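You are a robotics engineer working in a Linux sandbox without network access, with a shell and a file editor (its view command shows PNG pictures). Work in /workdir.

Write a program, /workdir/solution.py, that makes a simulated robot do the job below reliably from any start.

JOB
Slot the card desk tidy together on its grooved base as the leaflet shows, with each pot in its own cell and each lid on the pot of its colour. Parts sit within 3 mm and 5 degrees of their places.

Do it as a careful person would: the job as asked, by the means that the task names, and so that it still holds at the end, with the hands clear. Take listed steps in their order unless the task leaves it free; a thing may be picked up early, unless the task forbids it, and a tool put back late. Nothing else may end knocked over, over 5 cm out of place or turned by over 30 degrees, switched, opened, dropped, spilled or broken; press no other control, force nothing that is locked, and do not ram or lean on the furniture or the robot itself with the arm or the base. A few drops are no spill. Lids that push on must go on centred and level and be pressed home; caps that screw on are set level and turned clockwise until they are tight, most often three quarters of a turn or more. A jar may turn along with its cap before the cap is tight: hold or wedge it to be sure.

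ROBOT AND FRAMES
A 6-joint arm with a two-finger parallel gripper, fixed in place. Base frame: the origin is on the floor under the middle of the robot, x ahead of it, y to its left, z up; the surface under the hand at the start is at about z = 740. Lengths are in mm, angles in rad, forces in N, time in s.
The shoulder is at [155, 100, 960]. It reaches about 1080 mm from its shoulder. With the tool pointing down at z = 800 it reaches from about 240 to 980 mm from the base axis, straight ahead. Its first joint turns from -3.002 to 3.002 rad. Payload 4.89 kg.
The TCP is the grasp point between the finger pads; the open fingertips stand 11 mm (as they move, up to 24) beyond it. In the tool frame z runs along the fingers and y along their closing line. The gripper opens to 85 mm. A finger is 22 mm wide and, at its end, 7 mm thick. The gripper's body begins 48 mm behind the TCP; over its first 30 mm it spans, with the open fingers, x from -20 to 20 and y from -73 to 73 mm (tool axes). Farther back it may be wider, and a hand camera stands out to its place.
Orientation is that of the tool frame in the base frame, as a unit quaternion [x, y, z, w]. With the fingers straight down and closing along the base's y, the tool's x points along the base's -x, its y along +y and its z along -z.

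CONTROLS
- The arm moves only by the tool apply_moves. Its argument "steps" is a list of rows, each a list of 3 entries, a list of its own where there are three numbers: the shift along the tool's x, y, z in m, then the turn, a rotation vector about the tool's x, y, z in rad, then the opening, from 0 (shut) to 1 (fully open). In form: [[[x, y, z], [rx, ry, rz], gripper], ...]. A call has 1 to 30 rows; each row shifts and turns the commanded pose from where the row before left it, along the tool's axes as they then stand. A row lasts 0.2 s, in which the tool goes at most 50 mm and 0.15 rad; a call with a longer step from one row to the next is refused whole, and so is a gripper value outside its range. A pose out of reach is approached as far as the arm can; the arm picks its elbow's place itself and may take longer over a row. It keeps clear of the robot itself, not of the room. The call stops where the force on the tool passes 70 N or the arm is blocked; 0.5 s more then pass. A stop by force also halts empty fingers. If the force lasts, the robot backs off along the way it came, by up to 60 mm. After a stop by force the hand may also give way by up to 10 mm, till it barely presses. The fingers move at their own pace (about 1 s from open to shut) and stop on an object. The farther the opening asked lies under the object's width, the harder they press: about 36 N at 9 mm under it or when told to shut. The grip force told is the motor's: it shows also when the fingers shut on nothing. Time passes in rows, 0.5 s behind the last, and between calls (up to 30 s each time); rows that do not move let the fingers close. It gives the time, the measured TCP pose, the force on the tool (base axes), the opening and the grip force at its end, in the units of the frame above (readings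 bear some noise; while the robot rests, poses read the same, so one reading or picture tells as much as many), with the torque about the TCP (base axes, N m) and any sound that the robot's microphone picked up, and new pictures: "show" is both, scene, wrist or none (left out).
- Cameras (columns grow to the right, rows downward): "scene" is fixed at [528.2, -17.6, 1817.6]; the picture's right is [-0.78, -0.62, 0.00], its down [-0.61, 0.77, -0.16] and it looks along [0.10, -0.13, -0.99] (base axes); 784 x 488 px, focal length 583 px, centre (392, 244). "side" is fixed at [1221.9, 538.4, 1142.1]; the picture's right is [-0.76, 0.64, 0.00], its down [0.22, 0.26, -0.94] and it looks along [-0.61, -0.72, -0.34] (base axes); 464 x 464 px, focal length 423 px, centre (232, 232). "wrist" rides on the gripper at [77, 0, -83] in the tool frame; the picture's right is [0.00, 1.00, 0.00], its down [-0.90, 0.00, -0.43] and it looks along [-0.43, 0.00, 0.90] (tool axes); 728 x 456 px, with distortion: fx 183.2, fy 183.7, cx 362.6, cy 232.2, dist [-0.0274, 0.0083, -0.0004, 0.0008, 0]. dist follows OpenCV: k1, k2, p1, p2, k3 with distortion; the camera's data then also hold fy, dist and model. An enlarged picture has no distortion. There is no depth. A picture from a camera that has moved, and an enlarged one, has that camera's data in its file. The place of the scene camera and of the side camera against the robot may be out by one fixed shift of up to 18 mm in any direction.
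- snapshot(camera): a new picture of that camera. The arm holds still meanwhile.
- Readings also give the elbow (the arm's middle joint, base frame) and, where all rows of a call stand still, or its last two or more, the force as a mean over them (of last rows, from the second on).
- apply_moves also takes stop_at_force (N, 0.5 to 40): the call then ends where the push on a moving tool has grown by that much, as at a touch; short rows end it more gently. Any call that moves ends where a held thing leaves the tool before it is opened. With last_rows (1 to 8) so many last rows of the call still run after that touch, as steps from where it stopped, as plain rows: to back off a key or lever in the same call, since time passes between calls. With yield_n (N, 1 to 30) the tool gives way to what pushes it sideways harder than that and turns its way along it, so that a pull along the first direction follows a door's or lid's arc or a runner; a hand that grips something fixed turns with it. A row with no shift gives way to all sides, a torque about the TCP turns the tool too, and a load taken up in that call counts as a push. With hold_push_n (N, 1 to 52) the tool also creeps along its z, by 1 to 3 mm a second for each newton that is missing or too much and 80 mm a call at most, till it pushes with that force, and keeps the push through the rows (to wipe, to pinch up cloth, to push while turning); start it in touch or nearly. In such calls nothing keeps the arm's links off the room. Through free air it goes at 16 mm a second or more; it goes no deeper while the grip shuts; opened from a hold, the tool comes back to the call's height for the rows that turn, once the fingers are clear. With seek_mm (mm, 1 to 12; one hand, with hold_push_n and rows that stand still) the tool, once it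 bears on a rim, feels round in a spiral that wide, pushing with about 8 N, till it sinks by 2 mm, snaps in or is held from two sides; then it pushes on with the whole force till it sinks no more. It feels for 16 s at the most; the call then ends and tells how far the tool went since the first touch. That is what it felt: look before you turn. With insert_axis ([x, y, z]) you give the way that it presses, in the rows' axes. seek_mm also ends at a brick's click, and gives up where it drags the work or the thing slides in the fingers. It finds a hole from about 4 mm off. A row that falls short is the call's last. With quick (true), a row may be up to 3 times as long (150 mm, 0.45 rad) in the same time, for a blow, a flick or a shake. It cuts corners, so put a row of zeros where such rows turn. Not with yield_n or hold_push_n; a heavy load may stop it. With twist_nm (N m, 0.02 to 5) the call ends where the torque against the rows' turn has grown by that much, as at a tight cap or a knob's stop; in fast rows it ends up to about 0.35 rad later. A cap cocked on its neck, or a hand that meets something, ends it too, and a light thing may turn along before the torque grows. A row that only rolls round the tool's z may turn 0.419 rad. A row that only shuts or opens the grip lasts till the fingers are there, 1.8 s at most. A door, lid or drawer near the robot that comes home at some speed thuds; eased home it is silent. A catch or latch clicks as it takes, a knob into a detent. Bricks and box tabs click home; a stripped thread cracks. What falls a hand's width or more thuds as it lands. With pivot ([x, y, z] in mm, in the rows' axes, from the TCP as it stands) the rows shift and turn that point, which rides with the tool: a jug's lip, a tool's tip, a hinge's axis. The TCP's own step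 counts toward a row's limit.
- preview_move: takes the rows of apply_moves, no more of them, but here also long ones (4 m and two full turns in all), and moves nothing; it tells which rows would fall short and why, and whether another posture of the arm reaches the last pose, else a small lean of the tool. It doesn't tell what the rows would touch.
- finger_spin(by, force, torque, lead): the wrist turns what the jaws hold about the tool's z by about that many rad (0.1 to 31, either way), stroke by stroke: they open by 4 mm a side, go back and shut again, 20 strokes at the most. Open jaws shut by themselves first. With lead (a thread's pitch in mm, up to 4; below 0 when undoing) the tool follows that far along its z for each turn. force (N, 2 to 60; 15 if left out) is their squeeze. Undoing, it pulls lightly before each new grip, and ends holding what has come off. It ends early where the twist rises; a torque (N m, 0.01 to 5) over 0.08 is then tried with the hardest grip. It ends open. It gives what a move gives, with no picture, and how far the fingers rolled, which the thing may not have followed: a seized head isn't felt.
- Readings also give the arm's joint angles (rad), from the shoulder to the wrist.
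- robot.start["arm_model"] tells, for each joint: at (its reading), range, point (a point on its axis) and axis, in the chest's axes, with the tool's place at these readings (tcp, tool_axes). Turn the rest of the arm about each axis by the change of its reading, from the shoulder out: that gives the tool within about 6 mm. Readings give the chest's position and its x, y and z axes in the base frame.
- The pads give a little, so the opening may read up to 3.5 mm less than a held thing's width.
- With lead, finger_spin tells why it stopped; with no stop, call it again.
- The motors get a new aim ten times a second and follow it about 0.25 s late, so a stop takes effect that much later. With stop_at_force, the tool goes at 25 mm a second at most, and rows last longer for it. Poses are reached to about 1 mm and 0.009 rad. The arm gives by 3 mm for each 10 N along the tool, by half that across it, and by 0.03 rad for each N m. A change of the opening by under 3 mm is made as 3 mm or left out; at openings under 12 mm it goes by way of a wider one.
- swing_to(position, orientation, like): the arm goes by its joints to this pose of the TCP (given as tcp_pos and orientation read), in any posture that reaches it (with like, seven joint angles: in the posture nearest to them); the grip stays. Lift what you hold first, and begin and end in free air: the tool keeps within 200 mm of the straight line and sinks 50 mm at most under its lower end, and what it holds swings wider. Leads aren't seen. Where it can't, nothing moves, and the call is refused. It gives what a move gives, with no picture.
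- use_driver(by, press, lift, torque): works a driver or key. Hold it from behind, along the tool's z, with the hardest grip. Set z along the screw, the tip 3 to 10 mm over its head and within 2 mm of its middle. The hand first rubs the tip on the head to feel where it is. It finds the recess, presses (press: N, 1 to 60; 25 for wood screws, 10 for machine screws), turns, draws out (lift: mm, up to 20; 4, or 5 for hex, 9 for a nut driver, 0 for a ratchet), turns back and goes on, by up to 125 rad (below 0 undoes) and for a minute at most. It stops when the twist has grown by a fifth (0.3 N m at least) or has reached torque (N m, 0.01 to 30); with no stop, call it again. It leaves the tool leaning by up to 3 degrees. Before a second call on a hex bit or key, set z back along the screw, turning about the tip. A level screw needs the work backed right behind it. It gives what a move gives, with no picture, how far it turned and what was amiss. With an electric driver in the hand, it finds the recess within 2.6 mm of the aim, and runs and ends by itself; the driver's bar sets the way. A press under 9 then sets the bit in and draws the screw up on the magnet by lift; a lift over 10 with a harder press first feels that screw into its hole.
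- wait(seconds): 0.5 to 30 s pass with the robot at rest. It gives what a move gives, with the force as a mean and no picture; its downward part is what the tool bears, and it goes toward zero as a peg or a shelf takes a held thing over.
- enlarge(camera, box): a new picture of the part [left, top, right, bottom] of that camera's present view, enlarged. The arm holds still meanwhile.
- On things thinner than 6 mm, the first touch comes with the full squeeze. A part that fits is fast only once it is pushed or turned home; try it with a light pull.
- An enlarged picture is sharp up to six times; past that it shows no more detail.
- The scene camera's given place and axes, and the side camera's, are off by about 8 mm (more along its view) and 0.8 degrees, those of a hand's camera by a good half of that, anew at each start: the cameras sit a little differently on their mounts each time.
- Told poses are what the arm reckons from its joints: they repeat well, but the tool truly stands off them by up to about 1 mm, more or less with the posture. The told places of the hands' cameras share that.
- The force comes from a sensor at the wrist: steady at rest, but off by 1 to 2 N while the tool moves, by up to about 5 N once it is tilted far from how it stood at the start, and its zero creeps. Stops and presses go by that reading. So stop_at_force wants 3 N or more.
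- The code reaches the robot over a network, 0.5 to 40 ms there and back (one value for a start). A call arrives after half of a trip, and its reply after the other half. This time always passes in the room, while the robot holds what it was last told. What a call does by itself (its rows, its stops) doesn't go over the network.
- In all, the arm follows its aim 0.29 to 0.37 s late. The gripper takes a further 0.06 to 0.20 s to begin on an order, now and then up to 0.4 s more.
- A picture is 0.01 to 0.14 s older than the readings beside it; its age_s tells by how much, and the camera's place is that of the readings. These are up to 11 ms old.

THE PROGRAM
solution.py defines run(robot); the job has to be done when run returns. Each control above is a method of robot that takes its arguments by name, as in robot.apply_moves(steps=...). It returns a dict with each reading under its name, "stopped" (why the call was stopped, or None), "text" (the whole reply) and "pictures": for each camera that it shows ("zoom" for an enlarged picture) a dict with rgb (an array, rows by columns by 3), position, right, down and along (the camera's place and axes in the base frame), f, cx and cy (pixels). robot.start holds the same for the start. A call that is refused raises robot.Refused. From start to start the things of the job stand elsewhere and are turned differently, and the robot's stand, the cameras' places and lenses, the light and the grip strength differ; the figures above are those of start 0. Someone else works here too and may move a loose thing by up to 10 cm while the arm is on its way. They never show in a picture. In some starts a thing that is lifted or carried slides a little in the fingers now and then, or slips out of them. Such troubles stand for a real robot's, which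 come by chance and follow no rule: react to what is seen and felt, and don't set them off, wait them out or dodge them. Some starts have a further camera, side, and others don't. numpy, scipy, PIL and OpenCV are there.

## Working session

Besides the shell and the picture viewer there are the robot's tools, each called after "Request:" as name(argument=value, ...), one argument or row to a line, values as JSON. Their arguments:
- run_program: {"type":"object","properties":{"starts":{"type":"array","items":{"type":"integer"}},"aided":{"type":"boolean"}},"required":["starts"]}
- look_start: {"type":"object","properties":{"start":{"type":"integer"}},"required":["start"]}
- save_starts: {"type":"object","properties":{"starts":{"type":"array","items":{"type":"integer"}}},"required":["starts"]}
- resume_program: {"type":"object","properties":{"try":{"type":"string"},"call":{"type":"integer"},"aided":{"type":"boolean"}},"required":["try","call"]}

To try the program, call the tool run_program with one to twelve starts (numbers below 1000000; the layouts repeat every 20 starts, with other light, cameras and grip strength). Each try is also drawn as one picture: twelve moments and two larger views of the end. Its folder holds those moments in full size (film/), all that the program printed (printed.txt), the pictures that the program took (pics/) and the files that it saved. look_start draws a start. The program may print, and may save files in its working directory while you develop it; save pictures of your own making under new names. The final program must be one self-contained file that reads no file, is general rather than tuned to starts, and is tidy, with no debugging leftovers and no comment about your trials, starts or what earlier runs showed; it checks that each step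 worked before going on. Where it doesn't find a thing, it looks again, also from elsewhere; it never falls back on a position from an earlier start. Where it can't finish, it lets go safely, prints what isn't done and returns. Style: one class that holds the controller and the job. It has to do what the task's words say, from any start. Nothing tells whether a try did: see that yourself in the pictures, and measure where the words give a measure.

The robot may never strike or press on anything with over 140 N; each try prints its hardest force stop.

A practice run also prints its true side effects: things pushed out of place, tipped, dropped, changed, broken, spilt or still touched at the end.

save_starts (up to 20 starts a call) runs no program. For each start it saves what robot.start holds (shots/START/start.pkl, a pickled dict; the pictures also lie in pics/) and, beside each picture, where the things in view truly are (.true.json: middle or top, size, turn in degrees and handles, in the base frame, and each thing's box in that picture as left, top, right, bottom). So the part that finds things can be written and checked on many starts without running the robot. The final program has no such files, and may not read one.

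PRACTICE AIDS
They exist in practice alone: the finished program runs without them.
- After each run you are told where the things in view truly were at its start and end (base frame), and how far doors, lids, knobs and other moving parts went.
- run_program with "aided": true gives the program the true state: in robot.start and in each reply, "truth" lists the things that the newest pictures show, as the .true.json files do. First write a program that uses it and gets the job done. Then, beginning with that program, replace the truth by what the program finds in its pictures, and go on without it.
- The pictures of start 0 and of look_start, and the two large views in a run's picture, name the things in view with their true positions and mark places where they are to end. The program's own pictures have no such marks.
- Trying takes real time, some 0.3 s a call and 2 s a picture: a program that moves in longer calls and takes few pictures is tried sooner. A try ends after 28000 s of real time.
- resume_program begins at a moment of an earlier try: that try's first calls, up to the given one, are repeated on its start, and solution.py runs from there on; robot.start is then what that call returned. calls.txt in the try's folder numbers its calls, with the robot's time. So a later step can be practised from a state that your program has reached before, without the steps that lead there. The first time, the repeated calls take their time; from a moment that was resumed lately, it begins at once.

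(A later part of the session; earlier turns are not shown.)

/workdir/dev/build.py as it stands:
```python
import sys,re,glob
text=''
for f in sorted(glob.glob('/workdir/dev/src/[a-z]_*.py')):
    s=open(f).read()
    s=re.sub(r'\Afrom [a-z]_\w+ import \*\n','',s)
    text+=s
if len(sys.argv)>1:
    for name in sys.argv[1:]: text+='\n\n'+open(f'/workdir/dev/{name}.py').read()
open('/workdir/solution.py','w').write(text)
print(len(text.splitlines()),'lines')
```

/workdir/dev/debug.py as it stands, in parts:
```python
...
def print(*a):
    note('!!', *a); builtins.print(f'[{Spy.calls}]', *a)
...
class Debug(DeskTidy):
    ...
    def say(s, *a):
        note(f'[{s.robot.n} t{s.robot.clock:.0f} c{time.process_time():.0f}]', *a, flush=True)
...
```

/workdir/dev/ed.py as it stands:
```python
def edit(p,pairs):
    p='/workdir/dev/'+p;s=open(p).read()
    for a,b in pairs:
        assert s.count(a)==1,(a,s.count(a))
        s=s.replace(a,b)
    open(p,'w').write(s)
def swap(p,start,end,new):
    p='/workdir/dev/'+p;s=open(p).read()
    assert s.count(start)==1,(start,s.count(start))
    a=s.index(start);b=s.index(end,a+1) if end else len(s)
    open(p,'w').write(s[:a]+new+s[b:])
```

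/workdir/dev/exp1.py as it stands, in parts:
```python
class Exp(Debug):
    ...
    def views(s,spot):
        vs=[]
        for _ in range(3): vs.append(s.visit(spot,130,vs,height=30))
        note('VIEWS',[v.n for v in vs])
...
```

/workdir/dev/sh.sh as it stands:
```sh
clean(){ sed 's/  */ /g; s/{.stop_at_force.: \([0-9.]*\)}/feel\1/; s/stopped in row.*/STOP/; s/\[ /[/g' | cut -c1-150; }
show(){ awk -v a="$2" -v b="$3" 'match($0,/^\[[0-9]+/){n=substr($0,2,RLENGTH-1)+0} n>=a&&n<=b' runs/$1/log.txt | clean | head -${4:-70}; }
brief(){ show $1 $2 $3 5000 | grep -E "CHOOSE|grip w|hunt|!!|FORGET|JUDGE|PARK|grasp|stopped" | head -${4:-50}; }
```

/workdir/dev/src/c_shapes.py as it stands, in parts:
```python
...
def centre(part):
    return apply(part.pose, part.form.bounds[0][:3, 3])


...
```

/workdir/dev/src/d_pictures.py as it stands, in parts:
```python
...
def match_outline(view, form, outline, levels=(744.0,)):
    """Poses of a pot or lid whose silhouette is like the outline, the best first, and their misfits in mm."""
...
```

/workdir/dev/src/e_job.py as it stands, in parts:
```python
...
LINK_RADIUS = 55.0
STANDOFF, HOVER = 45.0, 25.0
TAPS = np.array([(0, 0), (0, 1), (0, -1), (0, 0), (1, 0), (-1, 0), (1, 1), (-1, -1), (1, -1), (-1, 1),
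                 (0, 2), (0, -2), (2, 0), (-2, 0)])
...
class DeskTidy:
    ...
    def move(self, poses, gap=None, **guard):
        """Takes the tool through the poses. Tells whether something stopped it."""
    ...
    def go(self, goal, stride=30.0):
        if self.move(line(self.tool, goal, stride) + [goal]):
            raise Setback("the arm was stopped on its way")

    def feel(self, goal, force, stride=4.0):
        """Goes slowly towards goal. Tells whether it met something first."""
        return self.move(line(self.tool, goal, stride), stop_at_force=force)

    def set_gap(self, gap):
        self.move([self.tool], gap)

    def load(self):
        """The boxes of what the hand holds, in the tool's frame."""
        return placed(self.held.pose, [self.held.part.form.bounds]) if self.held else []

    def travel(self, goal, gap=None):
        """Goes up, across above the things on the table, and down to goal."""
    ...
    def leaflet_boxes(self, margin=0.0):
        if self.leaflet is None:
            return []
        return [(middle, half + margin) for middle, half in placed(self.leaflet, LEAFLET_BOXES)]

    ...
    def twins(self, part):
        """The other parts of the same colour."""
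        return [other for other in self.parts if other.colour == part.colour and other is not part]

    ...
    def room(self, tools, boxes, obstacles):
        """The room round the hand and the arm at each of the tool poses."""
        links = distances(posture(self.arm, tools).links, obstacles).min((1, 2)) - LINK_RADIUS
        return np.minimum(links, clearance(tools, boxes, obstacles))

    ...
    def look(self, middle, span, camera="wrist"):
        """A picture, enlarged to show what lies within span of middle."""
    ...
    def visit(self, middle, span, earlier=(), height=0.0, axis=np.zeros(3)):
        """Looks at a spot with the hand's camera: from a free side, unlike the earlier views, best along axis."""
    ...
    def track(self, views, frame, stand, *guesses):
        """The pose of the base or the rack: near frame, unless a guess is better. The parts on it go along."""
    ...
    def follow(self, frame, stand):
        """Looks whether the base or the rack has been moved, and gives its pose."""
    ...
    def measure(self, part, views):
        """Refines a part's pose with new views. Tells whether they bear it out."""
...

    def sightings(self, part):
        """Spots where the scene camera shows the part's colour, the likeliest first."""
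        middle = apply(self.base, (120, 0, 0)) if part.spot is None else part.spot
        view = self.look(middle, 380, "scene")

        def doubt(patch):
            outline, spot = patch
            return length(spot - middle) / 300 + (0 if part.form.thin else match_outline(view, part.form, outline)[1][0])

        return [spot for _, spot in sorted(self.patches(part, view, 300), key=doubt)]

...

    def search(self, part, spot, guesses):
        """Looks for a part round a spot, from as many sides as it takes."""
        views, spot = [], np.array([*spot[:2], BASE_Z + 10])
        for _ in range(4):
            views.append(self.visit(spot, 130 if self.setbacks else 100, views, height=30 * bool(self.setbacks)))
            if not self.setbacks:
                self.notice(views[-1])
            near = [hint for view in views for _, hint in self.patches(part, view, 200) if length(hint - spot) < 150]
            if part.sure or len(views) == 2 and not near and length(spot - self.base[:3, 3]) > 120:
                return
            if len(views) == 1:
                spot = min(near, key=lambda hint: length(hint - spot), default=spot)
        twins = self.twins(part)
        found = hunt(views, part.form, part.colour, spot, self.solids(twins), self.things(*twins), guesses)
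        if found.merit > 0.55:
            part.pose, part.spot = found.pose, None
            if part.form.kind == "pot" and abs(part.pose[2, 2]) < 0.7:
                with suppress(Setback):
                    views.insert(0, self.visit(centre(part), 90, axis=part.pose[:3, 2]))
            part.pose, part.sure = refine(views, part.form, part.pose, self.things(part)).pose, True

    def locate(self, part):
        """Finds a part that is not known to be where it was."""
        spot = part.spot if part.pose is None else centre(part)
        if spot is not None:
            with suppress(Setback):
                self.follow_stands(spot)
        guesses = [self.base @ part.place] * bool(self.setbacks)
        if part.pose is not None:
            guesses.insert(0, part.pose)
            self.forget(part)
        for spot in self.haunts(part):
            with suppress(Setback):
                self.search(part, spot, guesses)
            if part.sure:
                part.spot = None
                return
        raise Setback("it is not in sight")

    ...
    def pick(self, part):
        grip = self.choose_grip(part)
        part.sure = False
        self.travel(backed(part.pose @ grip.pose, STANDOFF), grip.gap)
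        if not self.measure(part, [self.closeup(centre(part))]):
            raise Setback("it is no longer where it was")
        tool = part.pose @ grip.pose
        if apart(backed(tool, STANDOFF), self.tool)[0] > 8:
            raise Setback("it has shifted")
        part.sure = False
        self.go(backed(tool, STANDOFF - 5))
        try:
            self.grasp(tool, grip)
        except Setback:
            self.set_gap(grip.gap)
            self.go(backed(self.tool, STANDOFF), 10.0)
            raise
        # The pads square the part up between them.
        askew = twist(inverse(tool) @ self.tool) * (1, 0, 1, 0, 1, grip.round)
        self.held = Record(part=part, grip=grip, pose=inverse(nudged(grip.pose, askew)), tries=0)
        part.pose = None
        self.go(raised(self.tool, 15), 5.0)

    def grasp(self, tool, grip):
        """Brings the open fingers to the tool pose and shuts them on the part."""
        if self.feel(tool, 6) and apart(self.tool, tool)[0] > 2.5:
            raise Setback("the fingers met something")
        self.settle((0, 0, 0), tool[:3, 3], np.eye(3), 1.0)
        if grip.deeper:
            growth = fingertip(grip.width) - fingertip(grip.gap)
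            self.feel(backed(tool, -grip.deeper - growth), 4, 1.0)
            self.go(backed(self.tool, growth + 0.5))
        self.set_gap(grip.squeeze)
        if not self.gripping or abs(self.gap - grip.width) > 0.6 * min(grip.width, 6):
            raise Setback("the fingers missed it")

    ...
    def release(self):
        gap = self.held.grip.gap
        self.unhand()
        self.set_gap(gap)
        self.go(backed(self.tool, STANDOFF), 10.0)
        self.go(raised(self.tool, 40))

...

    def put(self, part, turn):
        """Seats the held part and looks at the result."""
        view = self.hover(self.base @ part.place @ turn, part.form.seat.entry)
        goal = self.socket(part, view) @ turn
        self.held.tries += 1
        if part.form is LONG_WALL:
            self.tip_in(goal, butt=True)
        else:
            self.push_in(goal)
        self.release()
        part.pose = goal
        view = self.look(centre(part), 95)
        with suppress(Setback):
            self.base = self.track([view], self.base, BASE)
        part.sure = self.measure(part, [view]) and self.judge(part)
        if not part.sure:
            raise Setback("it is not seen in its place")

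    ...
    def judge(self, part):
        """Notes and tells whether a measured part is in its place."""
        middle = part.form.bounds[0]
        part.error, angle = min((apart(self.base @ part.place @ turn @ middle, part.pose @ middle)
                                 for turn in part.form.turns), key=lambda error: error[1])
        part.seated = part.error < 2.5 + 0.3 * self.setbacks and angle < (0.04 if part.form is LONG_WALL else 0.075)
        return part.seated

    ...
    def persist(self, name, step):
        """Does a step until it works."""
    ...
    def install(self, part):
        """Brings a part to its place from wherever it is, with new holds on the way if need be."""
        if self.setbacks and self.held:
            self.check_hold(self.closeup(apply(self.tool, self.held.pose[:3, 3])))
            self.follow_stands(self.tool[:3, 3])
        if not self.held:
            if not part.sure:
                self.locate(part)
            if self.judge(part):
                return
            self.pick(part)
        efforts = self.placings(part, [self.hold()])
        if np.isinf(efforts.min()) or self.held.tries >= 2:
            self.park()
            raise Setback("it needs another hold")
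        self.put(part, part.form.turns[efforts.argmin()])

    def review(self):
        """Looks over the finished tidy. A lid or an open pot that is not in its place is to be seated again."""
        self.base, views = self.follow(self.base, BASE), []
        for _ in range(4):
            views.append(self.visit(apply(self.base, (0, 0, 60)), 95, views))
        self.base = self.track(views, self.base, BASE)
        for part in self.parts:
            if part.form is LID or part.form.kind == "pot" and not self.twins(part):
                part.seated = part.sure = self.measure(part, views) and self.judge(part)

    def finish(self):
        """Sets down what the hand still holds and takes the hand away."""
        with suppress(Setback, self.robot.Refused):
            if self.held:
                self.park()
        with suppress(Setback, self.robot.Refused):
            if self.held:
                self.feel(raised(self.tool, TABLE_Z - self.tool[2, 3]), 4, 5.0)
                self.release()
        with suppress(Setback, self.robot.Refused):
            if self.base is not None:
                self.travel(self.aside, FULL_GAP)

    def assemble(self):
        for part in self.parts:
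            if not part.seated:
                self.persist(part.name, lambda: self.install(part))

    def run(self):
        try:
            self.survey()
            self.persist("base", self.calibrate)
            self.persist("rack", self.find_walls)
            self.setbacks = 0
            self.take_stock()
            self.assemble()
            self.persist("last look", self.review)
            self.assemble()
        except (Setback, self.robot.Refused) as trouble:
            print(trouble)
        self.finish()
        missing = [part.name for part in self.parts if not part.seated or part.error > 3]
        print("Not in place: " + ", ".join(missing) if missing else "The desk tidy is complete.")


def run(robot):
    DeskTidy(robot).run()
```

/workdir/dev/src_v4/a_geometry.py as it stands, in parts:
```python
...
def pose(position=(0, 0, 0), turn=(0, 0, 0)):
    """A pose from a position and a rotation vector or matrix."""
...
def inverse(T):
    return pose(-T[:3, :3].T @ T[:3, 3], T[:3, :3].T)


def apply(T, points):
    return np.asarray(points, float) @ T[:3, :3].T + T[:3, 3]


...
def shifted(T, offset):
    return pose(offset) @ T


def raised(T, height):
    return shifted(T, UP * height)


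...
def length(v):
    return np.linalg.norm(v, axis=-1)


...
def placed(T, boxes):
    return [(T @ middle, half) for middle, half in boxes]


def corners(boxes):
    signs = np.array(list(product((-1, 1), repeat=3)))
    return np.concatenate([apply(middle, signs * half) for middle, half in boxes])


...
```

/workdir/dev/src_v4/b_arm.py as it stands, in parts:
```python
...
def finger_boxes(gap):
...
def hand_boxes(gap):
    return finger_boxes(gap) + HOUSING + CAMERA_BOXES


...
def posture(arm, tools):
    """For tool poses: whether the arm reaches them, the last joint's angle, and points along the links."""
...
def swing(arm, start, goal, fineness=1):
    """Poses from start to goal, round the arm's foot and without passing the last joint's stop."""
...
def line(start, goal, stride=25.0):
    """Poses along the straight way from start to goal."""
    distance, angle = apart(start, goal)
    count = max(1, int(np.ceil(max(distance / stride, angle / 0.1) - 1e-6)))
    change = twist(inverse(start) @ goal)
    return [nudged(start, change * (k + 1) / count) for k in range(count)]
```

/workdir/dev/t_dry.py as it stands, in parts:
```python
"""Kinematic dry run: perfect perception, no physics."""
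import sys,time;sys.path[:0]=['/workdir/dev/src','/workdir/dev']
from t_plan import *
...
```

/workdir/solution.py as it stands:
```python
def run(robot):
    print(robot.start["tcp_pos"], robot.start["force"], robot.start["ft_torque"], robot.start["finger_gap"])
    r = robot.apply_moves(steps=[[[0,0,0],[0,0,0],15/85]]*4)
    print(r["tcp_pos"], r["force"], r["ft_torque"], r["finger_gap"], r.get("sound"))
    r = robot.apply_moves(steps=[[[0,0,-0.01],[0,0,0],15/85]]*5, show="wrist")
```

```bash
cd /workdir; cat > /tmp/p4.py <<'EOF'
import sys; sys.path.insert(0,'/workdir/dev')
from ed import *
swap('src/e_job.py','    def sightings(','    def search(','''    def sightings(self, part, view, tried):
        """The two likeliest spots, apart from those tried, where a view shows the part's colour."""
        middle = self.base[:3, 3] if part.spot is None else part.spot

        def doubt(patch):
            outline, spot = patch
            misfit = 0 if part.form.thin else match_outline(view, part.form, outline)[1][0]
            return misfit + length(spot - middle) / 300

        patches = [patch for patch in self.patches(part, view, 300) if all(length(patch[1] - s) > 50 for s in tried)]
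        return [spot for _, spot in sorted(patches, key=doubt)[:2]]

    def haunts(self, part, tried):
        """Spots to look at for a part: where it was last, and where its colour shows as the hand tours the table."""
        base = self.base[:3, 3]
        if part.spot is not None:
            yield part.spot
        yield from self.sightings(part, self.look(base, WIDE, "scene"), tried)
        for stop in (1, -1.2, 0, -2):
            with suppress(Setback):
                view = self.visit(base + stop * (self.rack[:3, 3] - base), WIDE, height=120)
                overview = self.look(base, WIDE, "scene")
                yield from self.sightings(part, overview, tried)
                yield from self.sightings(part, view, tried)

''')
edit('src/e_job.py',[
("STANDOFF, HOVER = 45.0, 25.0\n","STANDOFF, HOVER, WIDE = 45.0, 25.0, 2000.0\n"),
("""        guesses = [self.base @ part.place] * bool(self.setbacks)
""","""        guesses, tried = [self.base @ part.place] * bool(self.setbacks), []
"""),
("""        for spot in self.haunts(part):
            with suppress""","""        for spot in self.haunts(part, tried):
            tried.append(spot)
            with suppress"""),
("""        self.go(raised(self.tool, 15), 5.0)

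""","""        self.go(raised(self.tool, 15), 5.0)
        self.draw_in()

    def draw_in(self):
        \"\"\"Takes a part that stood in front of the base up slantwise, so as not to hold it over the table's edge.\"\"\"
        ahead = -apply(inverse(self.base), apply(self.tool, self.held.pose[:3, 3]))[1] - 40
        boxes, things = hand_boxes(self.gap) + self.load(), self.things() + self.leaflet_boxes(15)
        for share, sideways, rise in product((1, 0.6) * bool(ahead > 70), (0, 0.6, -0.6), (50, 90)):
            goal = shifted(self.tool, self.base[:3, :3] @ (sideways * share * ahead, share * ahead, rise))
            way = np.array(line(self.tool, goal, 8.0))
            if posture(self.arm, way).reached.all() and self.room(way, boxes, things).min() > 6:
                return self.go(goal, 15.0)

"""),
("""        self.release()
        part.pose = goal
        view = self.look(centre(part), 95)
""","""        caught = (self.tool @ self.held.pose)[2, 3] > goal[2, 3] + 3 and part.form is not LID
        self.release()
        part.pose = goal
        if caught:
            self.press(goal[2, 3] + 2 * part.form.half[2])
        view = self.look(centre(part), 95)
"""),
("""    def put(self, part, turn):""",'''    def press(self, height):
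        """Presses what lies under the hand down to a height with the shut fingertips."""
        above = self.tool
        self.set_gap(0)
        self.feel(raised(above, height - 4 - corners(placed(above, finger_boxes(0)))[:, 2].min()), 12)
        self.go(above)

    def put(self, part, turn):'''),
("""        if not self.held:
            if not part.sure:
""","""        if not self.held:
            if self.setbacks % 4 == 3:
                self.review()
                if self.next_part() is not part:
                    return
            if not part.sure:
"""),
])
swap('src/e_job.py','    def review(','    def finish(','''    def covered(self, part):
        """Whether pots hide a wall, or its lid hides a pot."""
        if part.form.thin:
            return any(other.seated and other.form.kind == "pot" for other in self.parts)
        return any(twin.seated and twin.form is LID for twin in self.twins(part))

    def review(self):
        """Looks over the tidy from all sides. A part that has left its place is to be seated again."""
        self.base, views = self.follow(self.base, BASE), []
        for _ in range(4):
            views.append(self.visit(apply(self.base, (0, 0, 60)), 95, views))
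        self.base = self.track(views, self.base, BASE)
        for part in [part for part in self.parts if part.seated and not self.covered(part)]:
            part.seated = part.sure = self.measure(part, views) and self.judge(part)

''')
swap('src/e_job.py','    def assemble(','    def run(self','''    def next_part(self):
        return next((part for part in self.parts if not part.seated), None)

    def assemble(self):
        for _ in range(2 * len(self.parts)):
            if part := self.next_part():
                self.persist(part.name, lambda: self.install(part))

''')
EOF
python3 /tmp/p4.py; grep -n "def install" -A24 dev/src/e_job.py; cat dev/t_dry.py | head -70
```

```text
647:    def install(self, part):
648-        """Brings a part to its place from wherever it is, with new holds on the way if need be."""
649-        if self.setbacks and self.held:
650-            self.check_hold(self.closeup(apply(self.tool, self.held.pose[:3, 3])))
651-            self.follow_stands(self.tool[:3, 3])
652-        if not self.held:
653-            if self.setbacks % 4 == 3:
654-                self.review()
655-                if self.next_part() is not part:
656-                    return
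657-            if not part.sure:
658-                self.locate(part)
659-            if self.judge(part):
660-                return
661-            self.pick(part)
662-        efforts = self.placings(part, [self.hold()])
663-        if np.isinf(efforts.min()) or self.held.tries >= 2:
664-            self.park()
665-            raise Setback("it needs another hold")
666-        self.put(part, part.form.turns[efforts.argmin()])
667-
668-    def covered(self, part):
669-        """Whether pots hide a wall, or its lid hides a pot."""
670-        if part.form.thin:
671-            return any(other.seated and other.form.kind == "pot" for other in self.parts)
"""Kinematic dry run: perfect perception, no physics."""
import sys,time;sys.path[:0]=['/workdir/dev/src','/workdir/dev']
from t_plan import *
import e_job
def why(arm,tools):
    c,a,f=wrist_axes(arm,tools[:,:3,3],tools[:,:3,2]);far=length(c+arm.link*f-arm.aside*a-arm.foot)
    return f"[far{far.max()-arm.upper-arm.fore:.0f} b{np.arctan2(-a[:,0],a[:,1]).min():.2f} in{(length((c-arm.foot)[:,:2])-arm.aside).min():.0f} r{np.abs(posture(arm,tools).roll).max():.2f}]"
class Dry(DeskTidy):
    rows=0
    def move(s,poses,gap=None,**g):
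        if gap is not None: s.opening=gap; s.gap=max(gap,s.width)if gap<s.width+1 else gap
        s.gripping=True; s.rows+=len(poses)
        bad=~posture(s.arm,np.array(poses)).reached
        if bad.any(): s.notes.append(f'unreached{bad.sum()}/{len(bad)}@{sys._getframe(1).f_code.co_name}'+why(s.arm,np.array(poses)[bad]))
        s.tool=poses[-1]; return False
    def look(s,*a,**k): return Record(screens=[],pose=s.tool@CAMERA)
    def measure(s,p,v): p.sure=True; return True
    def check_hold(s,v): pass
    def socket(s,p,v): return s.base@p.place
    def track(s,v,f,*a): return f
    def follow(s,f,st): s.visit(f[:3,3],200,height=50); return f
    def locate(s,p):
        vs=[];p.spot=centre(p)
        for _ in range(4): vs.append(s.visit(np.array([*centre(p)[:2],768]),100,vs,height=30))
        p.sure=True;p.spot=None
    def choose_grip(s,p):
        g=super().choose_grip(p); s.width=g.width
        s.notes.append(f'{p.name[:4]}:{g.cost:.0f}'+(f'w{g.width:.0f}' if g.width>20 else '')+f'/{np.degrees(np.arccos(-(p.pose@g.pose)[2,2])):.0f}'); return g
    def tap(s,tool,*a): s.tool=tool
    def feel(s,goal,f,stride=4.):
        if f==6 and stride==2.0: goal=raised(s.tool,-3)
        if f==3 and stride==2.5: goal=raised(s.tool,-HOVER)
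        return super().feel(goal,f,stride)
    def park(s):
        p=s.held.part; super().park(); s.notes.append(f'park(up={p.pose[2,:3].round(1)})')
e_job.fit=lambda v,m,g,*a,**k: Record(pose=g,support=1.)
def dry(n):
    j=make(n); j.__class__=Dry; j.notes=[]; j.width=0
    for p in j.parts: p.sure=True
    t=json.load(open(f'shots/{n}/pics/000_scene.true.json'))['things']
    for x in t:
        for p in j.parts:
            if p.name==x['name'].replace('card ','') and x['tilt']>60:
                p.pose=flat(*x['centre'],np.radians(x['yaw']))@pose(turn=(0,np.pi/2,0))@inverse(p.form.bounds[0])
    return j
if __name__=='__main__':
  e_job.print=lambda *a: j.notes.append('!'+' '.join(map(str,a)))
  for n in range(int(sys.argv[1]),int(sys.argv[2])):
    j=dry(n);t0=time.time()
    try:
        for p in j.parts:
            if p.pose is not None: j.locate(p)
        for p in j.parts:
            if p.pose is None: p.pose=j.base@p.place
            j.persist(p.name,lambda:j.install(p))
        j.review(); j.finish()
    except Setback as e: j.notes.append(str(e))
    print(n,' '.join(j.notes),j.rows,round(time.time()-t0,1),flush=True)
```

```bash
cd /workdir; python3 - <<'EOF'
import sys; sys.path.insert(0,'/workdir/dev')
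from ed import *
edit('src/e_job.py',[("views.append(self.visit(apply(self.base, (0, 0, 60)), 95, views))","views.append(self.visit(apply(self.base, (0, 0, 60)), 95, views, height=50 * bool(self.setbacks)))")])
edit('t_dry.py',[("    def tap(s,tool,*a)","""    def draw_in(s):
        a=s.tool;y=apply(inverse(s.base),apply(a,s.held.pose[:3,3]))[1];super().draw_in()
        if y<-110: s.notes.append(f'IN{y:.0f}>'+str((s.base[:3,:3].T@(s.tool[:3,3]-a[:3,3])).round().astype(int)).replace(' ',','))
    def tap(s,tool,*a)""")])
edit('debug.py',[("    def park(s):","""    def press(s, height):
        s.say('PRESS', height); f = s.feel
        def feel(*a):
            r = f(*a); s.say('   pressed to', corners(placed(s.tool, finger_boxes(0)))[:, 2].min() - height, r); return r
        s.feel = feel
        try: super().press(height)
        finally: del s.feel
    def review(s):
        s.say('REVIEW'); super().review()
    def search(s, part, spot, guesses):
        s.say('SEARCH', part.name, spot); super().search(part, spot, guesses)
    def park(s):""")])
EOF
(python3 dev/t_dry.py 0 10 > /tmp/d1.txt 2>&1 & python3 dev/t_dry.py 10 20 > /tmp/d2.txt 2>&1; wait); cat /tmp/d1.txt /tmp/d2.txt | sed -E 's/ [a-z]{3,4} ?:[0-9]+(w[0-9]+)?\/[0-9]+//g; s/,+/,/g' | cut -c1-260
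```

```text
0 IN-207>[,0,167,50] IN-151>[-67,111,90] IN-111>[,0,71,50] IN-193>[,0,153,50] IN-215>[,0,175,50] 2069 26.5
1 IN-118>[,0,47,90] IN-155>[,0,115,90] IN-144>[,0,62,90] IN-180>[,0,140,50] 2047 27.5
2 IN-156>[,0,116,50] IN-163>[,74,123,50] IN-188>[,0,148,50] IN-139>[-59,99,50] 1994 26.8
3 IN-126>[,0,86,50] IN-140>[,0,60,90] 1993 27.4
4 IN-112>[,0,72,90] IN-136>[,0,96,90] 2148 28.2
5 IN-122>[,0,82,50] IN-123>[,0,83,50] 2067 29.8
6 IN-178>[,0,138,50] IN-200>[,0,160,50] IN-188>[,0,148,50] 2009 27.2
7 IN-165>[,0,125,50] IN-126>[-52,86,50] 1935 27.6
8 IN-135>[,0,95,50] IN-117>[,0,77,50] IN-152>[,0,67,90] 2179 31.1
9 IN-210>[,0,170,50] IN-183>[,0,143,50] IN-147>[,64,107,50] IN-227>[,0,187,50] 2158 29.9
10 IN-169>[,0,129,90] IN-149>[,0,109,50] IN-143>[,0,103,50] IN-178>[,0,138,50] 1965 25.4
11 IN-208>[,0,168,50] IN-132>[,0,92,50] IN-224>[,0,184,50] IN-140>[-60,100,50] 2127 30.0
12 IN-178>[,0,138,50] IN-185>[,0,145,50] IN-149>[,0,65,90] 1984 25.2
13 IN-139>[,0,99,50] 1913 27.0
14 IN-126>[,0,51,90] IN-140>[,0,100,50] IN-158>[-71,118,90] IN-125>[,0,85,50] 2077 25.4
15 IN-183>[,0,143,50] IN-142>[,0,61,90] 2148 31.5
16 IN-119>[,0,48,90] park(up=[-1.  0.  0.]) !teal pot: it needs another hold 2318 36.9
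17 IN-157>[,0,117,50] IN-144>[0,0,0] IN-115>[,0,75,50] IN-172>[,0,132,50] 2066 28.2
18 IN-170>[,0,130,50] IN-141>[-60,101,90] 2155 31.0
19 IN-134>[,0,94,50] IN-153>[,0,113,90] 1985 27.4
```

```bash
cd /workdir; python3 dev/build.py debug
```

```text
1788 lines
```

Request:
run_program(
  starts=[18,19,36,13,22,23],
)

```text
start 18: the program ran to its end; ended at 915 s after 533 calls; force stops 0; side effects: none; picture: runs/026_start18/film.png
truly, at the start (base frame, mm): grooved base middle [711.0, -43.0, 749.0], turned -135.0 degrees; long card wall middle [926.0, 112.0, 775.0], turned -144.0 degrees; long card wall middle [946.0, 84.0, 775.0], turned -144.0 degrees; long card wall middle [966.0, 57.0, 775.0], turned -144.0 degrees; short card wall middle [846.0, 221.0, 770.0], turned -144.0 degrees; short card wall middle [866.0, 194.0, 770.0], turned -144.0 degrees; short card wall middle [886.0, 166.0, 770.0], turned -144.0 degrees; short card wall middle [906.0, 139.0, 770.0], turned -144.0 degrees; teal card pot middle [438.0, -76.0, 786.0], turned 159.0 degrees; orange card pot middle [823.0, -177.0, 779.0], turned -46.0 degrees; blue card pot middle [544.0, -229.0, 778.0], turned -135.0 degrees; blue card lid middle [557.0, -317.0, 762.0], turned 143.0 degrees; red card pot middle [487.0, -368.0, 778.0], turned -152.0 degrees; red card lid middle [666.0, -246.0, 762.0], turned 177.0 degrees; yellow card pot middle [661.0, 106.0, 769.0], turned 178.0 degrees; yellow card lid middle [631.0, -167.0, 762.0], turned 113.0 degrees
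truly, at the end (base frame, mm): grooved base middle [708.0, -45.0, 749.0], turned -135.0 degrees; long card wall middle [744.0, -81.0, 774.0], turned -135.0 degrees; long card wall middle [708.0, -45.0, 774.0], turned 45.0 degrees; long card wall middle [673.0, -10.0, 774.0], turned -135.0 degrees; short card wall middle [762.0, 8.0, 779.0], turned -45.0 degrees; short card wall middle [726.0, -28.0, 779.0], turned -45.0 degrees; short card wall middle [691.0, -63.0, 779.0], turned -45.0 degrees; short card wall middle [655.0, -98.0, 779.0], turned 135.0 degrees; teal card pot middle [762.0, -28.0, 804.0], turned -45.0 degrees; orange card pot middle [726.0, -63.0, 797.0], turned 135.0 degrees; blue card pot middle [690.0, -99.0, 787.0], turned 45.0 degrees; blue card lid middle [691.0, -99.0, 823.0], turned -45.0 degrees; red card pot middle [727.0, 8.0, 787.0], turned -135.0 degrees; red card lid middle [728.0, 7.0, 823.0], turned 45.0 degrees; yellow card pot middle [692.0, -28.0, 787.0], turned -135.0 degrees; yellow card lid middle [692.0, -28.0, 823.0], turned 45.0 degrees
[69] middle long wall: it slipped out of the fingers
[219] blue pot: it slipped out of the fingers
[533] The desk tidy is complete.

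start 19: the program ran to its end; ended at 774 s after 468 calls; force stops 0; side effects: none; picture: runs/026_start19/film.png
truly, at the start (base frame, mm): grooved base middle [712.0, -161.0, 749.0], turned -134.0 degrees; long card wall middle [923.0, -32.0, 775.0], turned -134.0 degrees; long card wall middle [948.0, -56.0, 775.0], turned -134.0 degrees; long card wall middle [972.0, -80.0, 775.0], turned -134.0 degrees; short card wall middle [825.0, 62.0, 770.0], turned -134.0 degrees; short card wall middle [850.0, 38.0, 770.0], turned -134.0 degrees; short card wall middle [874.0, 15.0, 770.0], turned -134.0 degrees; short card wall middle [899.0, -9.0, 770.0], turned -134.0 degrees; teal card pot middle [443.0, -639.0, 786.0], turned -161.0 degrees; orange card pot middle [646.0, -423.0, 788.0], turned 29.0 degrees; blue card pot middle [539.0, -370.0, 778.0], turned -134.0 degrees; blue card lid middle [519.0, -137.0, 753.0], turned -7.0 degrees; red card pot middle [342.0, -341.0, 769.0], turned 68.0 degrees; red card lid middle [862.0, -251.0, 753.0], turned 135.0 degrees; yellow card pot middle [291.0, -481.0, 769.0], turned 168.0 degrees; yellow card lid middle [448.0, -458.0, 762.0], turned -136.0 degrees
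truly, at the end (base frame, mm): grooved base middle [711.0, -163.0, 749.0], turned -134.0 degrees; long card wall middle [747.0, -199.0, 774.0], turned -134.0 degrees; long card wall middle [711.0, -164.0, 774.0], turned -134.0 degrees; long card wall middle [675.0, -129.0, 774.0], turned -134.0 degrees; short card wall middle [764.0, -110.0, 779.0], turned 136.0 degrees; short card wall middle [729.0, -146.0, 779.0], turned 135.0 degrees; short card wall middle [694.0, -181.0, 779.0], turned 135.0 degrees; short card wall middle [659.0, -218.0, 779.0], turned 135.0 degrees; teal card pot middle [763.0, -146.0, 804.0], turned 46.0 degrees; orange card pot middle [729.0, -181.0, 797.0], turned -134.0 degrees; blue card pot middle [694.0, -217.0, 787.0], turned -44.0 degrees; blue card lid middle [694.0, -218.0, 823.0], turned 136.0 degrees; red card pot middle [728.0, -111.0, 787.0], turned -44.0 degrees; red card lid middle [728.0, -111.0, 823.0], turned -134.0 degrees; yellow card pot middle [693.0, -146.0, 787.0], turned 45.0 degrees; yellow card lid middle [693.0, -147.0, 823.0], turned -45.0 degrees
[468] The desk tidy is complete.

start 36: the program ran to its end; ended at 916 s after 539 calls; force stops 0; side effects: none; picture: runs/026_start36/film.png
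truly, at the start (base frame, mm): grooved base middle [672.0, -119.0, 749.0], turned -146.0 degrees; long card wall middle [887.0, 3.0, 775.0], turned -142.0 degrees; long card wall middle [908.0, -23.0, 775.0], turned -142.0 degrees; long card wall middle [929.0, -50.0, 775.0], turned -142.0 degrees; short card wall middle [802.0, 110.0, 770.0], turned -142.0 degrees; short card wall middle [824.0, 83.0, 770.0], turned -142.0 degrees; short card wall middle [845.0, 57.0, 770.0], turned -142.0 degrees; short card wall middle [866.0, 30.0, 770.0], turned -142.0 degrees; teal card pot middle [515.0, -594.0, 763.0], turned -65.0 degrees; orange card pot middle [826.0, -155.0, 779.0], turned -30.0 degrees; blue card pot middle [504.0, -334.0, 778.0], turned -134.0 degrees; blue card lid middle [225.0, -372.0, 753.0], turned -26.0 degrees; red card pot middle [574.0, -250.0, 778.0], turned 52.0 degrees; red card lid middle [415.0, -190.0, 753.0], turned 122.0 degrees; yellow card pot middle [627.0, -531.0, 769.0], turned -155.0 degrees; yellow card lid middle [540.0, -402.0, 762.0], turned -118.0 degrees
truly, at the end (base frame, mm): grooved base middle [673.0, -117.0, 749.0], turned -146.0 degrees; long card wall middle [700.0, -158.0, 774.0], turned -146.0 degrees; long card wall middle [673.0, -117.0, 774.0], turned -146.0 degrees; long card wall middle [645.0, -75.0, 774.0], turned -146.0 degrees; short card wall middle [734.0, -75.0, 779.0], turned -56.0 degrees; short card wall middle [693.0, -102.0, 779.0], turned -56.0 degrees; short card wall middle [652.0, -130.0, 779.0], turned -56.0 degrees; short card wall middle [610.0, -158.0, 779.0], turned -57.0 degrees; teal card pot middle [727.0, -109.0, 804.0], turned 34.0 degrees; orange card pot middle [685.0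, -137.0, 797.0], turned 124.0 degrees; blue card pot middle [644.0, -166.0, 787.0], turned -57.0 degrees; blue card lid middle [644.0, -165.0, 823.0], turned 123.0 degrees; red card pot middle [700.0, -67.0, 787.0], turned 124.0 degrees; red card lid middle [701.0, -67.0, 823.0], turned 34.0 degrees; yellow card pot middle [659.0, -95.0, 787.0], turned -56.0 degrees; yellow card lid middle [658.0, -95.0, 823.0], turned 124.0 degrees
[285] teal pot: it needs another hold
[400] green lid: it is no longer where it was
[539] The desk tidy is complete.

start 13: the program ran to its end; ended at 970 s after 625 calls; force stops 0; side effects: none; picture: runs/026_start13/film.png
truly, at the start (base frame, mm): grooved base middle [630.0, -95.0, 749.0], turned -136.0 degrees; long card wall middle [856.0, 37.0, 775.0], turned -131.0 degrees; long card wall middle [882.0, 14.0, 775.0], turned -131.0 degrees; long card wall middle [907.0, -8.0, 775.0], turned -131.0 degrees; short card wall middle [754.0, 126.0, 770.0], turned -131.0 degrees; short card wall middle [780.0, 104.0, 770.0], turned -131.0 degrees; short card wall middle [805.0, 81.0, 770.0], turned -131.0 degrees; short card wall middle [831.0, 59.0, 770.0], turned -131.0 degrees; teal card pot middle [548.0, -380.0, 795.0], turned 131.0 degrees; orange card pot middle [441.0, -437.0, 788.0], turned -69.0 degrees; blue card pot middle [469.0, -299.0, 778.0], turned -134.0 degrees; blue card lid middle [684.0, -219.0, 753.0], turned -161.0 degrees; red card pot middle [569.0, -519.0, 769.0], turned -85.0 degrees; red card lid middle [440.0, -88.0, 753.0], turned -165.0 degrees; yellow card pot middle [561.0, -293.0, 778.0], turned -2.0 degrees; yellow card lid middle [280.0, -303.0, 758.0], turned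 130.0 degrees
truly, at the end (base frame, mm): grooved base middle [631.0, -95.0, 749.0], turned -135.0 degrees; long card wall middle [666.0, -130.0, 774.0], turned -135.0 degrees; long card wall middle [631.0, -95.0, 774.0], turned -135.0 degrees; long card wall middle [595.0, -59.0, 774.0], turned -135.0 degrees; short card wall middle [684.0, -41.0, 779.0], turned -45.0 degrees; short card wall middle [649.0, -77.0, 779.0], turned 135.0 degrees; short card wall middle [613.0, -112.0, 779.0], turned 135.0 degrees; short card wall middle [578.0, -148.0, 779.0], turned 135.0 degrees; teal card pot middle [684.0, -76.0, 804.0], turned -45.0 degrees; orange card pot middle [649.0, -112.0, 797.0], turned 45.0 degrees; blue card pot middle [614.0, -148.0, 787.0], turned -135.0 degrees; blue card lid middle [613.0, -148.0, 823.0], turned -135.0 degrees; red card pot middle [649.0, -42.0, 787.0], turned -45.0 degrees; red card lid middle [648.0, -42.0, 823.0], turned 135.0 degrees; yellow card pot middle [613.0, -76.0, 787.0], turned -44.0 degrees; yellow card lid middle [614.0, -77.0, 823.0], turned -134.0 degrees
[75] middle long wall: it slipped out of the fingers
[232] orange pot: it slipped out of the fingers
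[489] green lid: it does not go in
[574] red lid: it is not seen in its place
[625] The desk tidy is complete.

start 22: the program ran to its end; ended at 892 s after 501 calls; force stops 0; side effects: none; picture: runs/026_start22/film.png
truly, at the start (base frame, mm): grooved base middle [746.0, -8.0, 749.0], turned -135.0 degrees; long card wall middle [949.0, 130.0, 775.0], turned -137.0 degrees; long card wall middle [973.0, 105.0, 775.0], turned -137.0 degrees; long card wall middle [996.0, 81.0, 775.0], turned -137.0 degrees; short card wall middle [857.0, 230.0, 770.0], turned -137.0 degrees; short card wall middle [880.0, 205.0, 770.0], turned -137.0 degrees; short card wall middle [903.0, 180.0, 770.0], turned -137.0 degrees; short card wall middle [926.0, 155.0, 770.0], turned -137.0 degrees; teal card pot middle [302.0, -232.0, 786.0], turned -41.0 degrees; orange card pot middle [806.0, -146.0, 779.0], turned 114.0 degrees; blue card pot middle [579.0, -190.0, 778.0], turned -136.0 degrees; blue card lid middle [708.0, 150.0, 753.0], turned -92.0 degrees; red card pot middle [409.0, -79.0, 769.0], turned 164.0 degrees; red card lid middle [626.0, -332.0, 758.0], turned -94.0 degrees; yellow card pot middle [578.0, 55.0, 769.0], turned -3.0 degrees; yellow card lid middle [692.0, -199.0, 762.0], turned -2.0 degrees
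truly, at the end (base frame, mm): grooved base middle [743.0, -9.0, 749.0], turned -135.0 degrees; long card wall middle [777.0, -45.0, 774.0], turned -135.0 degrees; long card wall middle [742.0, -10.0, 774.0], turned -135.0 degrees; long card wall middle [707.0, 26.0, 774.0], turned -135.0 degrees; short card wall middle [796.0, 43.0, 779.0], turned -45.0 degrees; short card wall middle [760.0, 8.0, 779.0], turned -45.0 degrees; short card wall middle [725.0, -27.0, 779.0], turned -45.0 degrees; short card wall middle [689.0, -63.0, 779.0], turned -45.0 degrees; teal card pot middle [795.0, 8.0, 804.0], turned 135.0 degrees; orange card pot middle [760.0, -27.0, 797.0], turned -45.0 degrees; blue card pot middle [725.0, -62.0, 787.0], turned 135.0 degrees; blue card lid middle [725.0, -63.0, 823.0], turned -135.0 degrees; red card pot middle [761.0, 44.0, 787.0], turned 45.0 degrees; red card lid middle [761.0, 44.0, 823.0], turned 135.0 degrees; yellow card pot middle [725.0, 8.0, 787.0], turned -135.0 degrees; yellow card lid middle [724.0, 9.0, 823.0], turned -45.0 degrees
[230] blue pot: it is not seen in its place
[421] red lid: it slipped out of the fingers
[501] The desk tidy is complete.

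start 23: the program ran to its end; ended at 909 s after 514 calls; force stops 0; side effects: none; picture: runs/026_start23/film.png
truly, at the start (base frame, mm): grooved base middle [643.0, -117.0, 749.0], turned -138.0 degrees; long card wall middle [841.0, 20.0, 775.0], turned -138.0 degrees; long card wall middle [863.0, -5.0, 775.0], turned -138.0 degrees; long card wall middle [886.0, -31.0, 775.0], turned -138.0 degrees; short card wall middle [750.0, 122.0, 770.0], turned -138.0 degrees; short card wall middle [773.0, 96.0, 770.0], turned -138.0 degrees; short card wall middle [795.0, 71.0, 770.0], turned -138.0 degrees; short card wall middle [818.0, 45.0, 770.0], turned -138.0 degrees; teal card pot middle [373.0, -325.0, 795.0], turned -19.0 degrees; orange card pot middle [708.0, -276.0, 779.0], turned -50.0 degrees; blue card pot middle [469.0, -299.0, 778.0], turned -134.0 degrees; blue card lid middle [480.0, -193.0, 762.0], turned 88.0 degrees; red card pot middle [346.0, -470.0, 775.0], turned 154.0 degrees; red card lid middle [576.0, 11.0, 753.0], turned 141.0 degrees; yellow card pot middle [588.0, -531.0, 769.0], turned -88.0 degrees; yellow card lid middle [342.0, -218.0, 754.0], turned -88.0 degrees
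truly, at the end (base frame, mm): grooved base middle [643.0, -117.0, 749.0], turned -138.0 degrees; long card wall middle [677.0, -154.0, 774.0], turned -138.0 degrees; long card wall middle [643.0, -116.0, 774.0], turned -138.0 degrees; long card wall middle [610.0, -79.0, 774.0], turned -138.0 degrees; short card wall middle [699.0, -66.0, 779.0], turned -48.0 degrees; short card wall middle [662.0, -100.0, 779.0], turned 132.0 degrees; short card wall middle [625.0, -133.0, 779.0], turned -48.0 degrees; short card wall middle [587.0, -167.0, 779.0], turned 132.0 degrees; teal card pot middle [698.0, -102.0, 804.0], turned 132.0 degrees; orange card pot middle [660.0, -136.0, 797.0], turned 132.0 degrees; blue card pot middle [623.0, -170.0, 787.0], turned 42.0 degrees; blue card lid middle [623.0, -170.0, 823.0], turned -138.0 degrees; red card pot middle [664.0, -65.0, 787.0], turned -138.0 degrees; red card lid middle [664.0, -64.0, 823.0], turned 42.0 degrees; yellow card pot middle [625.0, -98.0, 787.0], turned -47.0 degrees; yellow card lid middle [625.0, -98.0, 823.0], turned 43.0 degrees
[162] short wall 3: it slipped out of the fingers
[361] red pot: it slipped out of the fingers
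[514] The desk tidy is complete.
```

```bash
cd /workdir; . dev/sh.sh; grep -H -A1 "PRESS" runs/026_*/log.txt | cut -c1-120; for d in runs/026_*; do awk -v d=$d '/FORGET/{f=$0} /slipped/{print d, f; want=1} want&&/CHOOSE/{print "      ->", $0; want=0}' $d/log.txt | sed 's/runs.//; s/\[[0-9]* t[0-9]* c[0-9]*\]//' | clean; done; echo; show 026_start13 425 520 300 | grep -E "feel8|!!|PARK|JUDGE|socket|CHOOSE|stopped|hold ch|grasp|check_hold" | head -50; show 026_start22 215 246 100 | grep -v "in goal" | head -30
```

```text
runs/026_start18/log.txt:[283 t499 c51] PRESS 835.7159997226715
runs/026_start18/log.txt-[285 t505 c51]    pressed to -0.2716601424954206 False
--
runs/026_start23/log.txt:[113 t191 c18] PRESS 799.5718097430881
runs/026_start23/log.txt-[115 t196 c18]    pressed to -0.5531559365624616 False
--
runs/026_start23/log.txt:[310 t542 c44] PRESS 849.5389016862795
runs/026_start23/log.txt-[312 t548 c44]    pressed to -0.12663767405956605 False
026_start13 FORGET middle long wall [629.75 -95.43 818.72] STOP
 -> CHOOSE front long wall at [905.48 -8.4 775. ] up [0. 0. 1.] yaw -131
026_start13 FORGET orange pot [440.41 -436.7 900.6 ] STOP
 -> CHOOSE orange pot at [437.91 -430.95 788.06] up [0. 0. 1.] yaw 21
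026_start18 FORGET middle long wall [711.22 -43.61 815.33] STOP
 -> CHOOSE middle long wall at [711.45 -43.34 778.68] up [0.06 -0. 1. ] yaw 45
026_start18 FORGET blue pot [543.92 -228.93 889.92] STOP
 -> CHOOSE blue pot at [553.12 -220.04 777.84] up [-0. 0. 1.] yaw 45
026_start22 FORGET red lid [707.77 -192.86 887.92] STOP
 -> CHOOSE red lid at [711.73 -242.47 759.84] up [-0.18 0.21 0.96] yaw 4
026_start23 FORGET short wall 3 [795.9 70.37 877.17] STOP
 -> CHOOSE short wall 3 at [794.01 67.89 769.93] up [-0. -0. 1.] yaw 42
026_start23 FORGET red pot [406.44 -427.53 901.31] STOP
 -> CHOOSE red pot at [343.24 -496.54 762.61] up [-0. -1. 0.01] yaw 145

[427 t692 c59] feel8.0 in goal [1.33 0.55 4.26 0.08 0.01 -0. ] F [-0.3, -0.2, 1.3] gap 15.6 STOP
[436 t702 c59] feel8.0 in goal [-1.13 -1.53 4.96 0.14 -0.14 -0. ] F [0.0, -0.4, 0.9] gap 15.6 STOP
[441 t708 c59] feel8.0 in goal [0.9 -1.17 4.85 -0.19 0.24 0. ] F [0.2, -0.1, 0.6] gap 15.6 STOP
[449 t717 c59] feel8.0 in goal [-0.99 0.74 4.56 0.15 -0.14 0.15] F [-0.3, -0.3, 0.9] gap 15.6 STOP
[459 t728 c59] feel8.0 in goal [-0.37 2.11 4.96 0.08 0.01 0.15] F [0.2, -0.2, 1.3] gap 15.6 STOP
[468 t738 c59] feel8.0 in goal [0.07 -1.78 4.76 0.19 -0.04 -0. ] F [0.3, -0.3, 0.7] gap 15.6 STOP
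[476 t747 c59] feel8.0 in goal [2.11 -0.15 4.65 -0.15 0.35 0. ] F [0.4, 0.2, 0.8] gap 15.6 STOP
[488 t760 c59] feel8.0 in goal [-1.48 -0.23 4.86 0.19 -0.04 -0. ] F [0.2, -0.5, 1.1] gap 15.6 STOP
!! green lid: it does not go in
 fit#227 check_hold pic [490] sup 0.76/106 [-0.14 0.24 -0.46 -0.06 -0.22 7.04]
 fit#228 check_hold pic [490] sup 0.79/100 [0.22 0.43 -2.08 -0.02 0.73 6.77]
[490 t761 c59] hold change (tool axes) [-0.14 0.24 -0.46 -0.06 -0.22 7.04]
 fit#232 check_hold pic [496] sup 0.82/100 [0.01 0.06 -0.34 -0.05 0.05 -0.42]
 fit#233 check_hold pic [496] sup 0.85/100 [0.05 0.19 -1.25 0.14 1.02 -0.67]
[496 t767 c60] hold change (tool axes) [0.01 0.06 -0.34 -0.05 0.05 -0.42]
 fit#234 socket pic [496] sup 0.94/70 [-0.37 0.75 0.15 -0. 0. -0.2 ]
[501 t774 c60] feel8.0 in goal [0.02 0.82 -0.43 0.49 0.35 0.03] F [0.4, 0.1, 1.3] gap 15.6 STOP
[503 t776 c60] feel8.0 in goal [-1.2 0.32 -0.43 0.01 0.39 0.03] F [0.0, 0.0, 0.6] gap 15.6 STOP
[505 t779 c60] feel8.0 in goal [1.84 0.69 -0.43 0.37 0.03 0.03] F [0.3, -0.2, 0.6] gap 15.6 STOP
[507 t781 c60] feel8.0 in goal [-0.13 0.66 -0.54 0.45 0.61 0.03] F [0.0, -0.1, 1.0] gap 15.6 STOP
[511 t785 c60] JUDGE green lid True [-0.09 1.76 0.17 0.04 -0.17 0.1 ] base [629.6 -94.4 -134.94]
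[511 t785 c60] CHOOSE yellow lid at [278.96 -303.62 758.93] up [0.03 -0.31 0.95] yaw 41
[518 t802 c60] grasp [0.07 0.74 0.28 0.1 -0.36 -0.21] gap 15.6 21.8 F [0.3, 0.6, 0.3]
 fit#241 check_hold pic [523] sup 0.77/107 [0.82 -0. 0.41 -0.02 0.12 0.37]
 fit#242 check_hold pic [523] sup 0.87/106 [0.72 -0.16 1.63 0.11 -1.25 0.02]
[219 t373 c28] hold change (tool axes) [-0.01 -0. -0.08 -0.12 -0.14 0.05]
 fit#106 socket pic [219] sup 0.93/653 [0.33 -0.38 -0.5 -0.01 0.05 0.02]
 fit#107 track pic [230] sup 0.91/668 [0.35 -0.12 -0.03 0. 0. 0. ]
 fit#108 track pic [230] sup 0.92/259 [-0.33 0.06 -0. 0. -0. -0.11]
 fit#109 measure pic [230] sup 0.85/152 [0.48 -0.06 0.04 -0. 0.06 0.39]
 fit#110 measure pic [230] sup 0.98/160 [2.77 1.18 2.87 0.66 -1.31 0.23]
 fit#111 flip pic [230] sup 0.99/90 [-0.06 -0.1 0.1 -0.31 0.25 -0.08]
[230 t390 c28] JUDGE blue pot False [-0.49 1.74 2.36 1.3 0.71 0.25] base [743.24 -9.86 -135.29]
!! blue pot: it is not seen in its place
 fit#112 track pic [232] sup 0.91/641 [0.42 0.07 -0.04 0. 0. 0.12]
 fit#113 track pic [232] sup 0.91/645 [0.43 0.08 -0.02 0. 0. 0.12]
 fit#114 track pic [232] sup 0.95/220 [-0.28 0.38 -0. -0. 0. -0.18]
[232 t393 c28] FORGET blue pot [727.04 -64.1 789.37] 
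[232 t393 c28] SEARCH blue pot [727.04 -64.1 789.37]
 hunt#140 pics [235, 239, 241, 243] blue pot merit 0.90 sup 0.96/625 at [724.92 -63.2 787.37] up [-0. 0. 1.]
 fit#141 search pic [235, 239, 241, 243] sup 0.95/632 [-0.08 -0.06 0.31 0.08 0.11 0.02]
 fit#142 search pic [235, 239, 241, 243] sup 0.95/633 [-0.14 0.02 0. 0.02 0.14 0.02]
 fit#143 flip pic [235, 239, 241, 243] sup 0.94/393 [0.03 0.01 0.02 0.02 -0.24 0.03]
[243 t408 c37] JUDGE blue pot True [0.35 -0.41 0.3 0.08 0.11 0.33] base [743.45 -10.28 -135.34]
[243 t408 c37] CHOOSE orange pot at [806.33 -146.26 778.88] up [0. 0. 1.] yaw 24
[243 t408 c38] grip w 3.0 [0. 21. 77.93] z [0. -0. -1.] x [1. 0. 0.] tilt 0
 fit#144 measure pic [246] sup 0.99/197 [-0.26 0.21 -0.02 -0.12 0.31 -0.1 ]
 fit#145 measure pic [246] sup 1.00/196 [-0.3 0.18 0.1 -0.32 0.54 -0.09]
 fit#146 flip pic [246] sup 1.00/144 [-0.06 -0.04 0.12 -0.07 0.01 -0.01]
```

```bash
cd /workdir; cat > dev/exp4.py <<'EOF'
class Dropper(Debug):
    """Practice only: lets go of some parts on their way, to test the recovery."""
    armed = None
    KINDS = ('long wall', 'short wall', 'pot', 'lid'); P = 0.4
    def __init__(s, robot):
        super().__init__(robot)
        s.dice = np.random.default_rng(int(abs(robot.start['pictures']['scene']['position'][0]) * 1000)); s.done = set()
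    def let_go(s, how):
        s.say('DROP', how, s.held.part.name, apply(s.tool @ s.held.pose, s.held.part.form.hub))
        builtins.print(f'[{Spy.calls}] (let go: {how})')
        s.robot.apply_moves(steps=[[[0, 0, 0], [0, 0, 0], min(1, (s.gap + 14) / 85)]] * 3)
        s.move([s.tool] * 5, 0.0)
    def hover(s, goal, height):
        part = s.held.part
        if part.name not in s.done and height != RAIL_HEIGHT:
            s.done.add(part.name)
            if part.form.kind in s.KINDS and s.dice.random() < s.P:
                end = raised(goal, height + HOVER) @ inverse(s.held.pose)
                if s.dice.random() < 0.5:
                    s.travel(shifted(end, (*s.dice.normal(0, 2.5, 2), s.dice.uniform(0, 25)))); s.let_go('hover')
                else:
                    level = 857 - corners(placed(s.tool, s.load()))[:, 2].min() + s.tool[2, 3]
                    a, b = (raised(T, max(0, level + 10 - T[2, 3])) for T in (s.tool, end))
                    s.go(a); way = swing(s.arm, a, b)
                    s.move(way[:1 + int(s.dice.uniform(0, 1) * len(way))]); s.let_go('way')
        return super().hover(goal, height)
    def choose_grip(s, part):
        t = [x for x in s.robot.last.get('truth', {}).get('things', [])] if isinstance(s.robot.last.get('truth'), dict) else (s.robot.last.get('truth') or [])
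        t = [x for x in t if 'centre' in x and part.form.kind.split()[-1] in x['name'] and length(np.array(x['centre']) - centre(part)) < 40]
        if s.setbacks and t: s.say('TRUTH', [(x['name'], x['centre'], x.get('tilt')) for x in t][:2])
        return super().choose_grip(part)
JOB = Dropper
EOF
python3 dev/build.py debug exp4; python3 -c "
import json;print(json.load(open('/workdir/shots/1/pics/000_scene.true.json'))['things'][0])"
```

```text
1822 lines
{'name': 'grooved base', 'centre': [482.0, -495.0, 749.0], 'size': [200.0, 146.0, 18.0], 'yaw': 176.0, 'tilt': 0, 'foot_top_z': [740.0, 758.0], 'box': [316, 198, 421, 286]}
```

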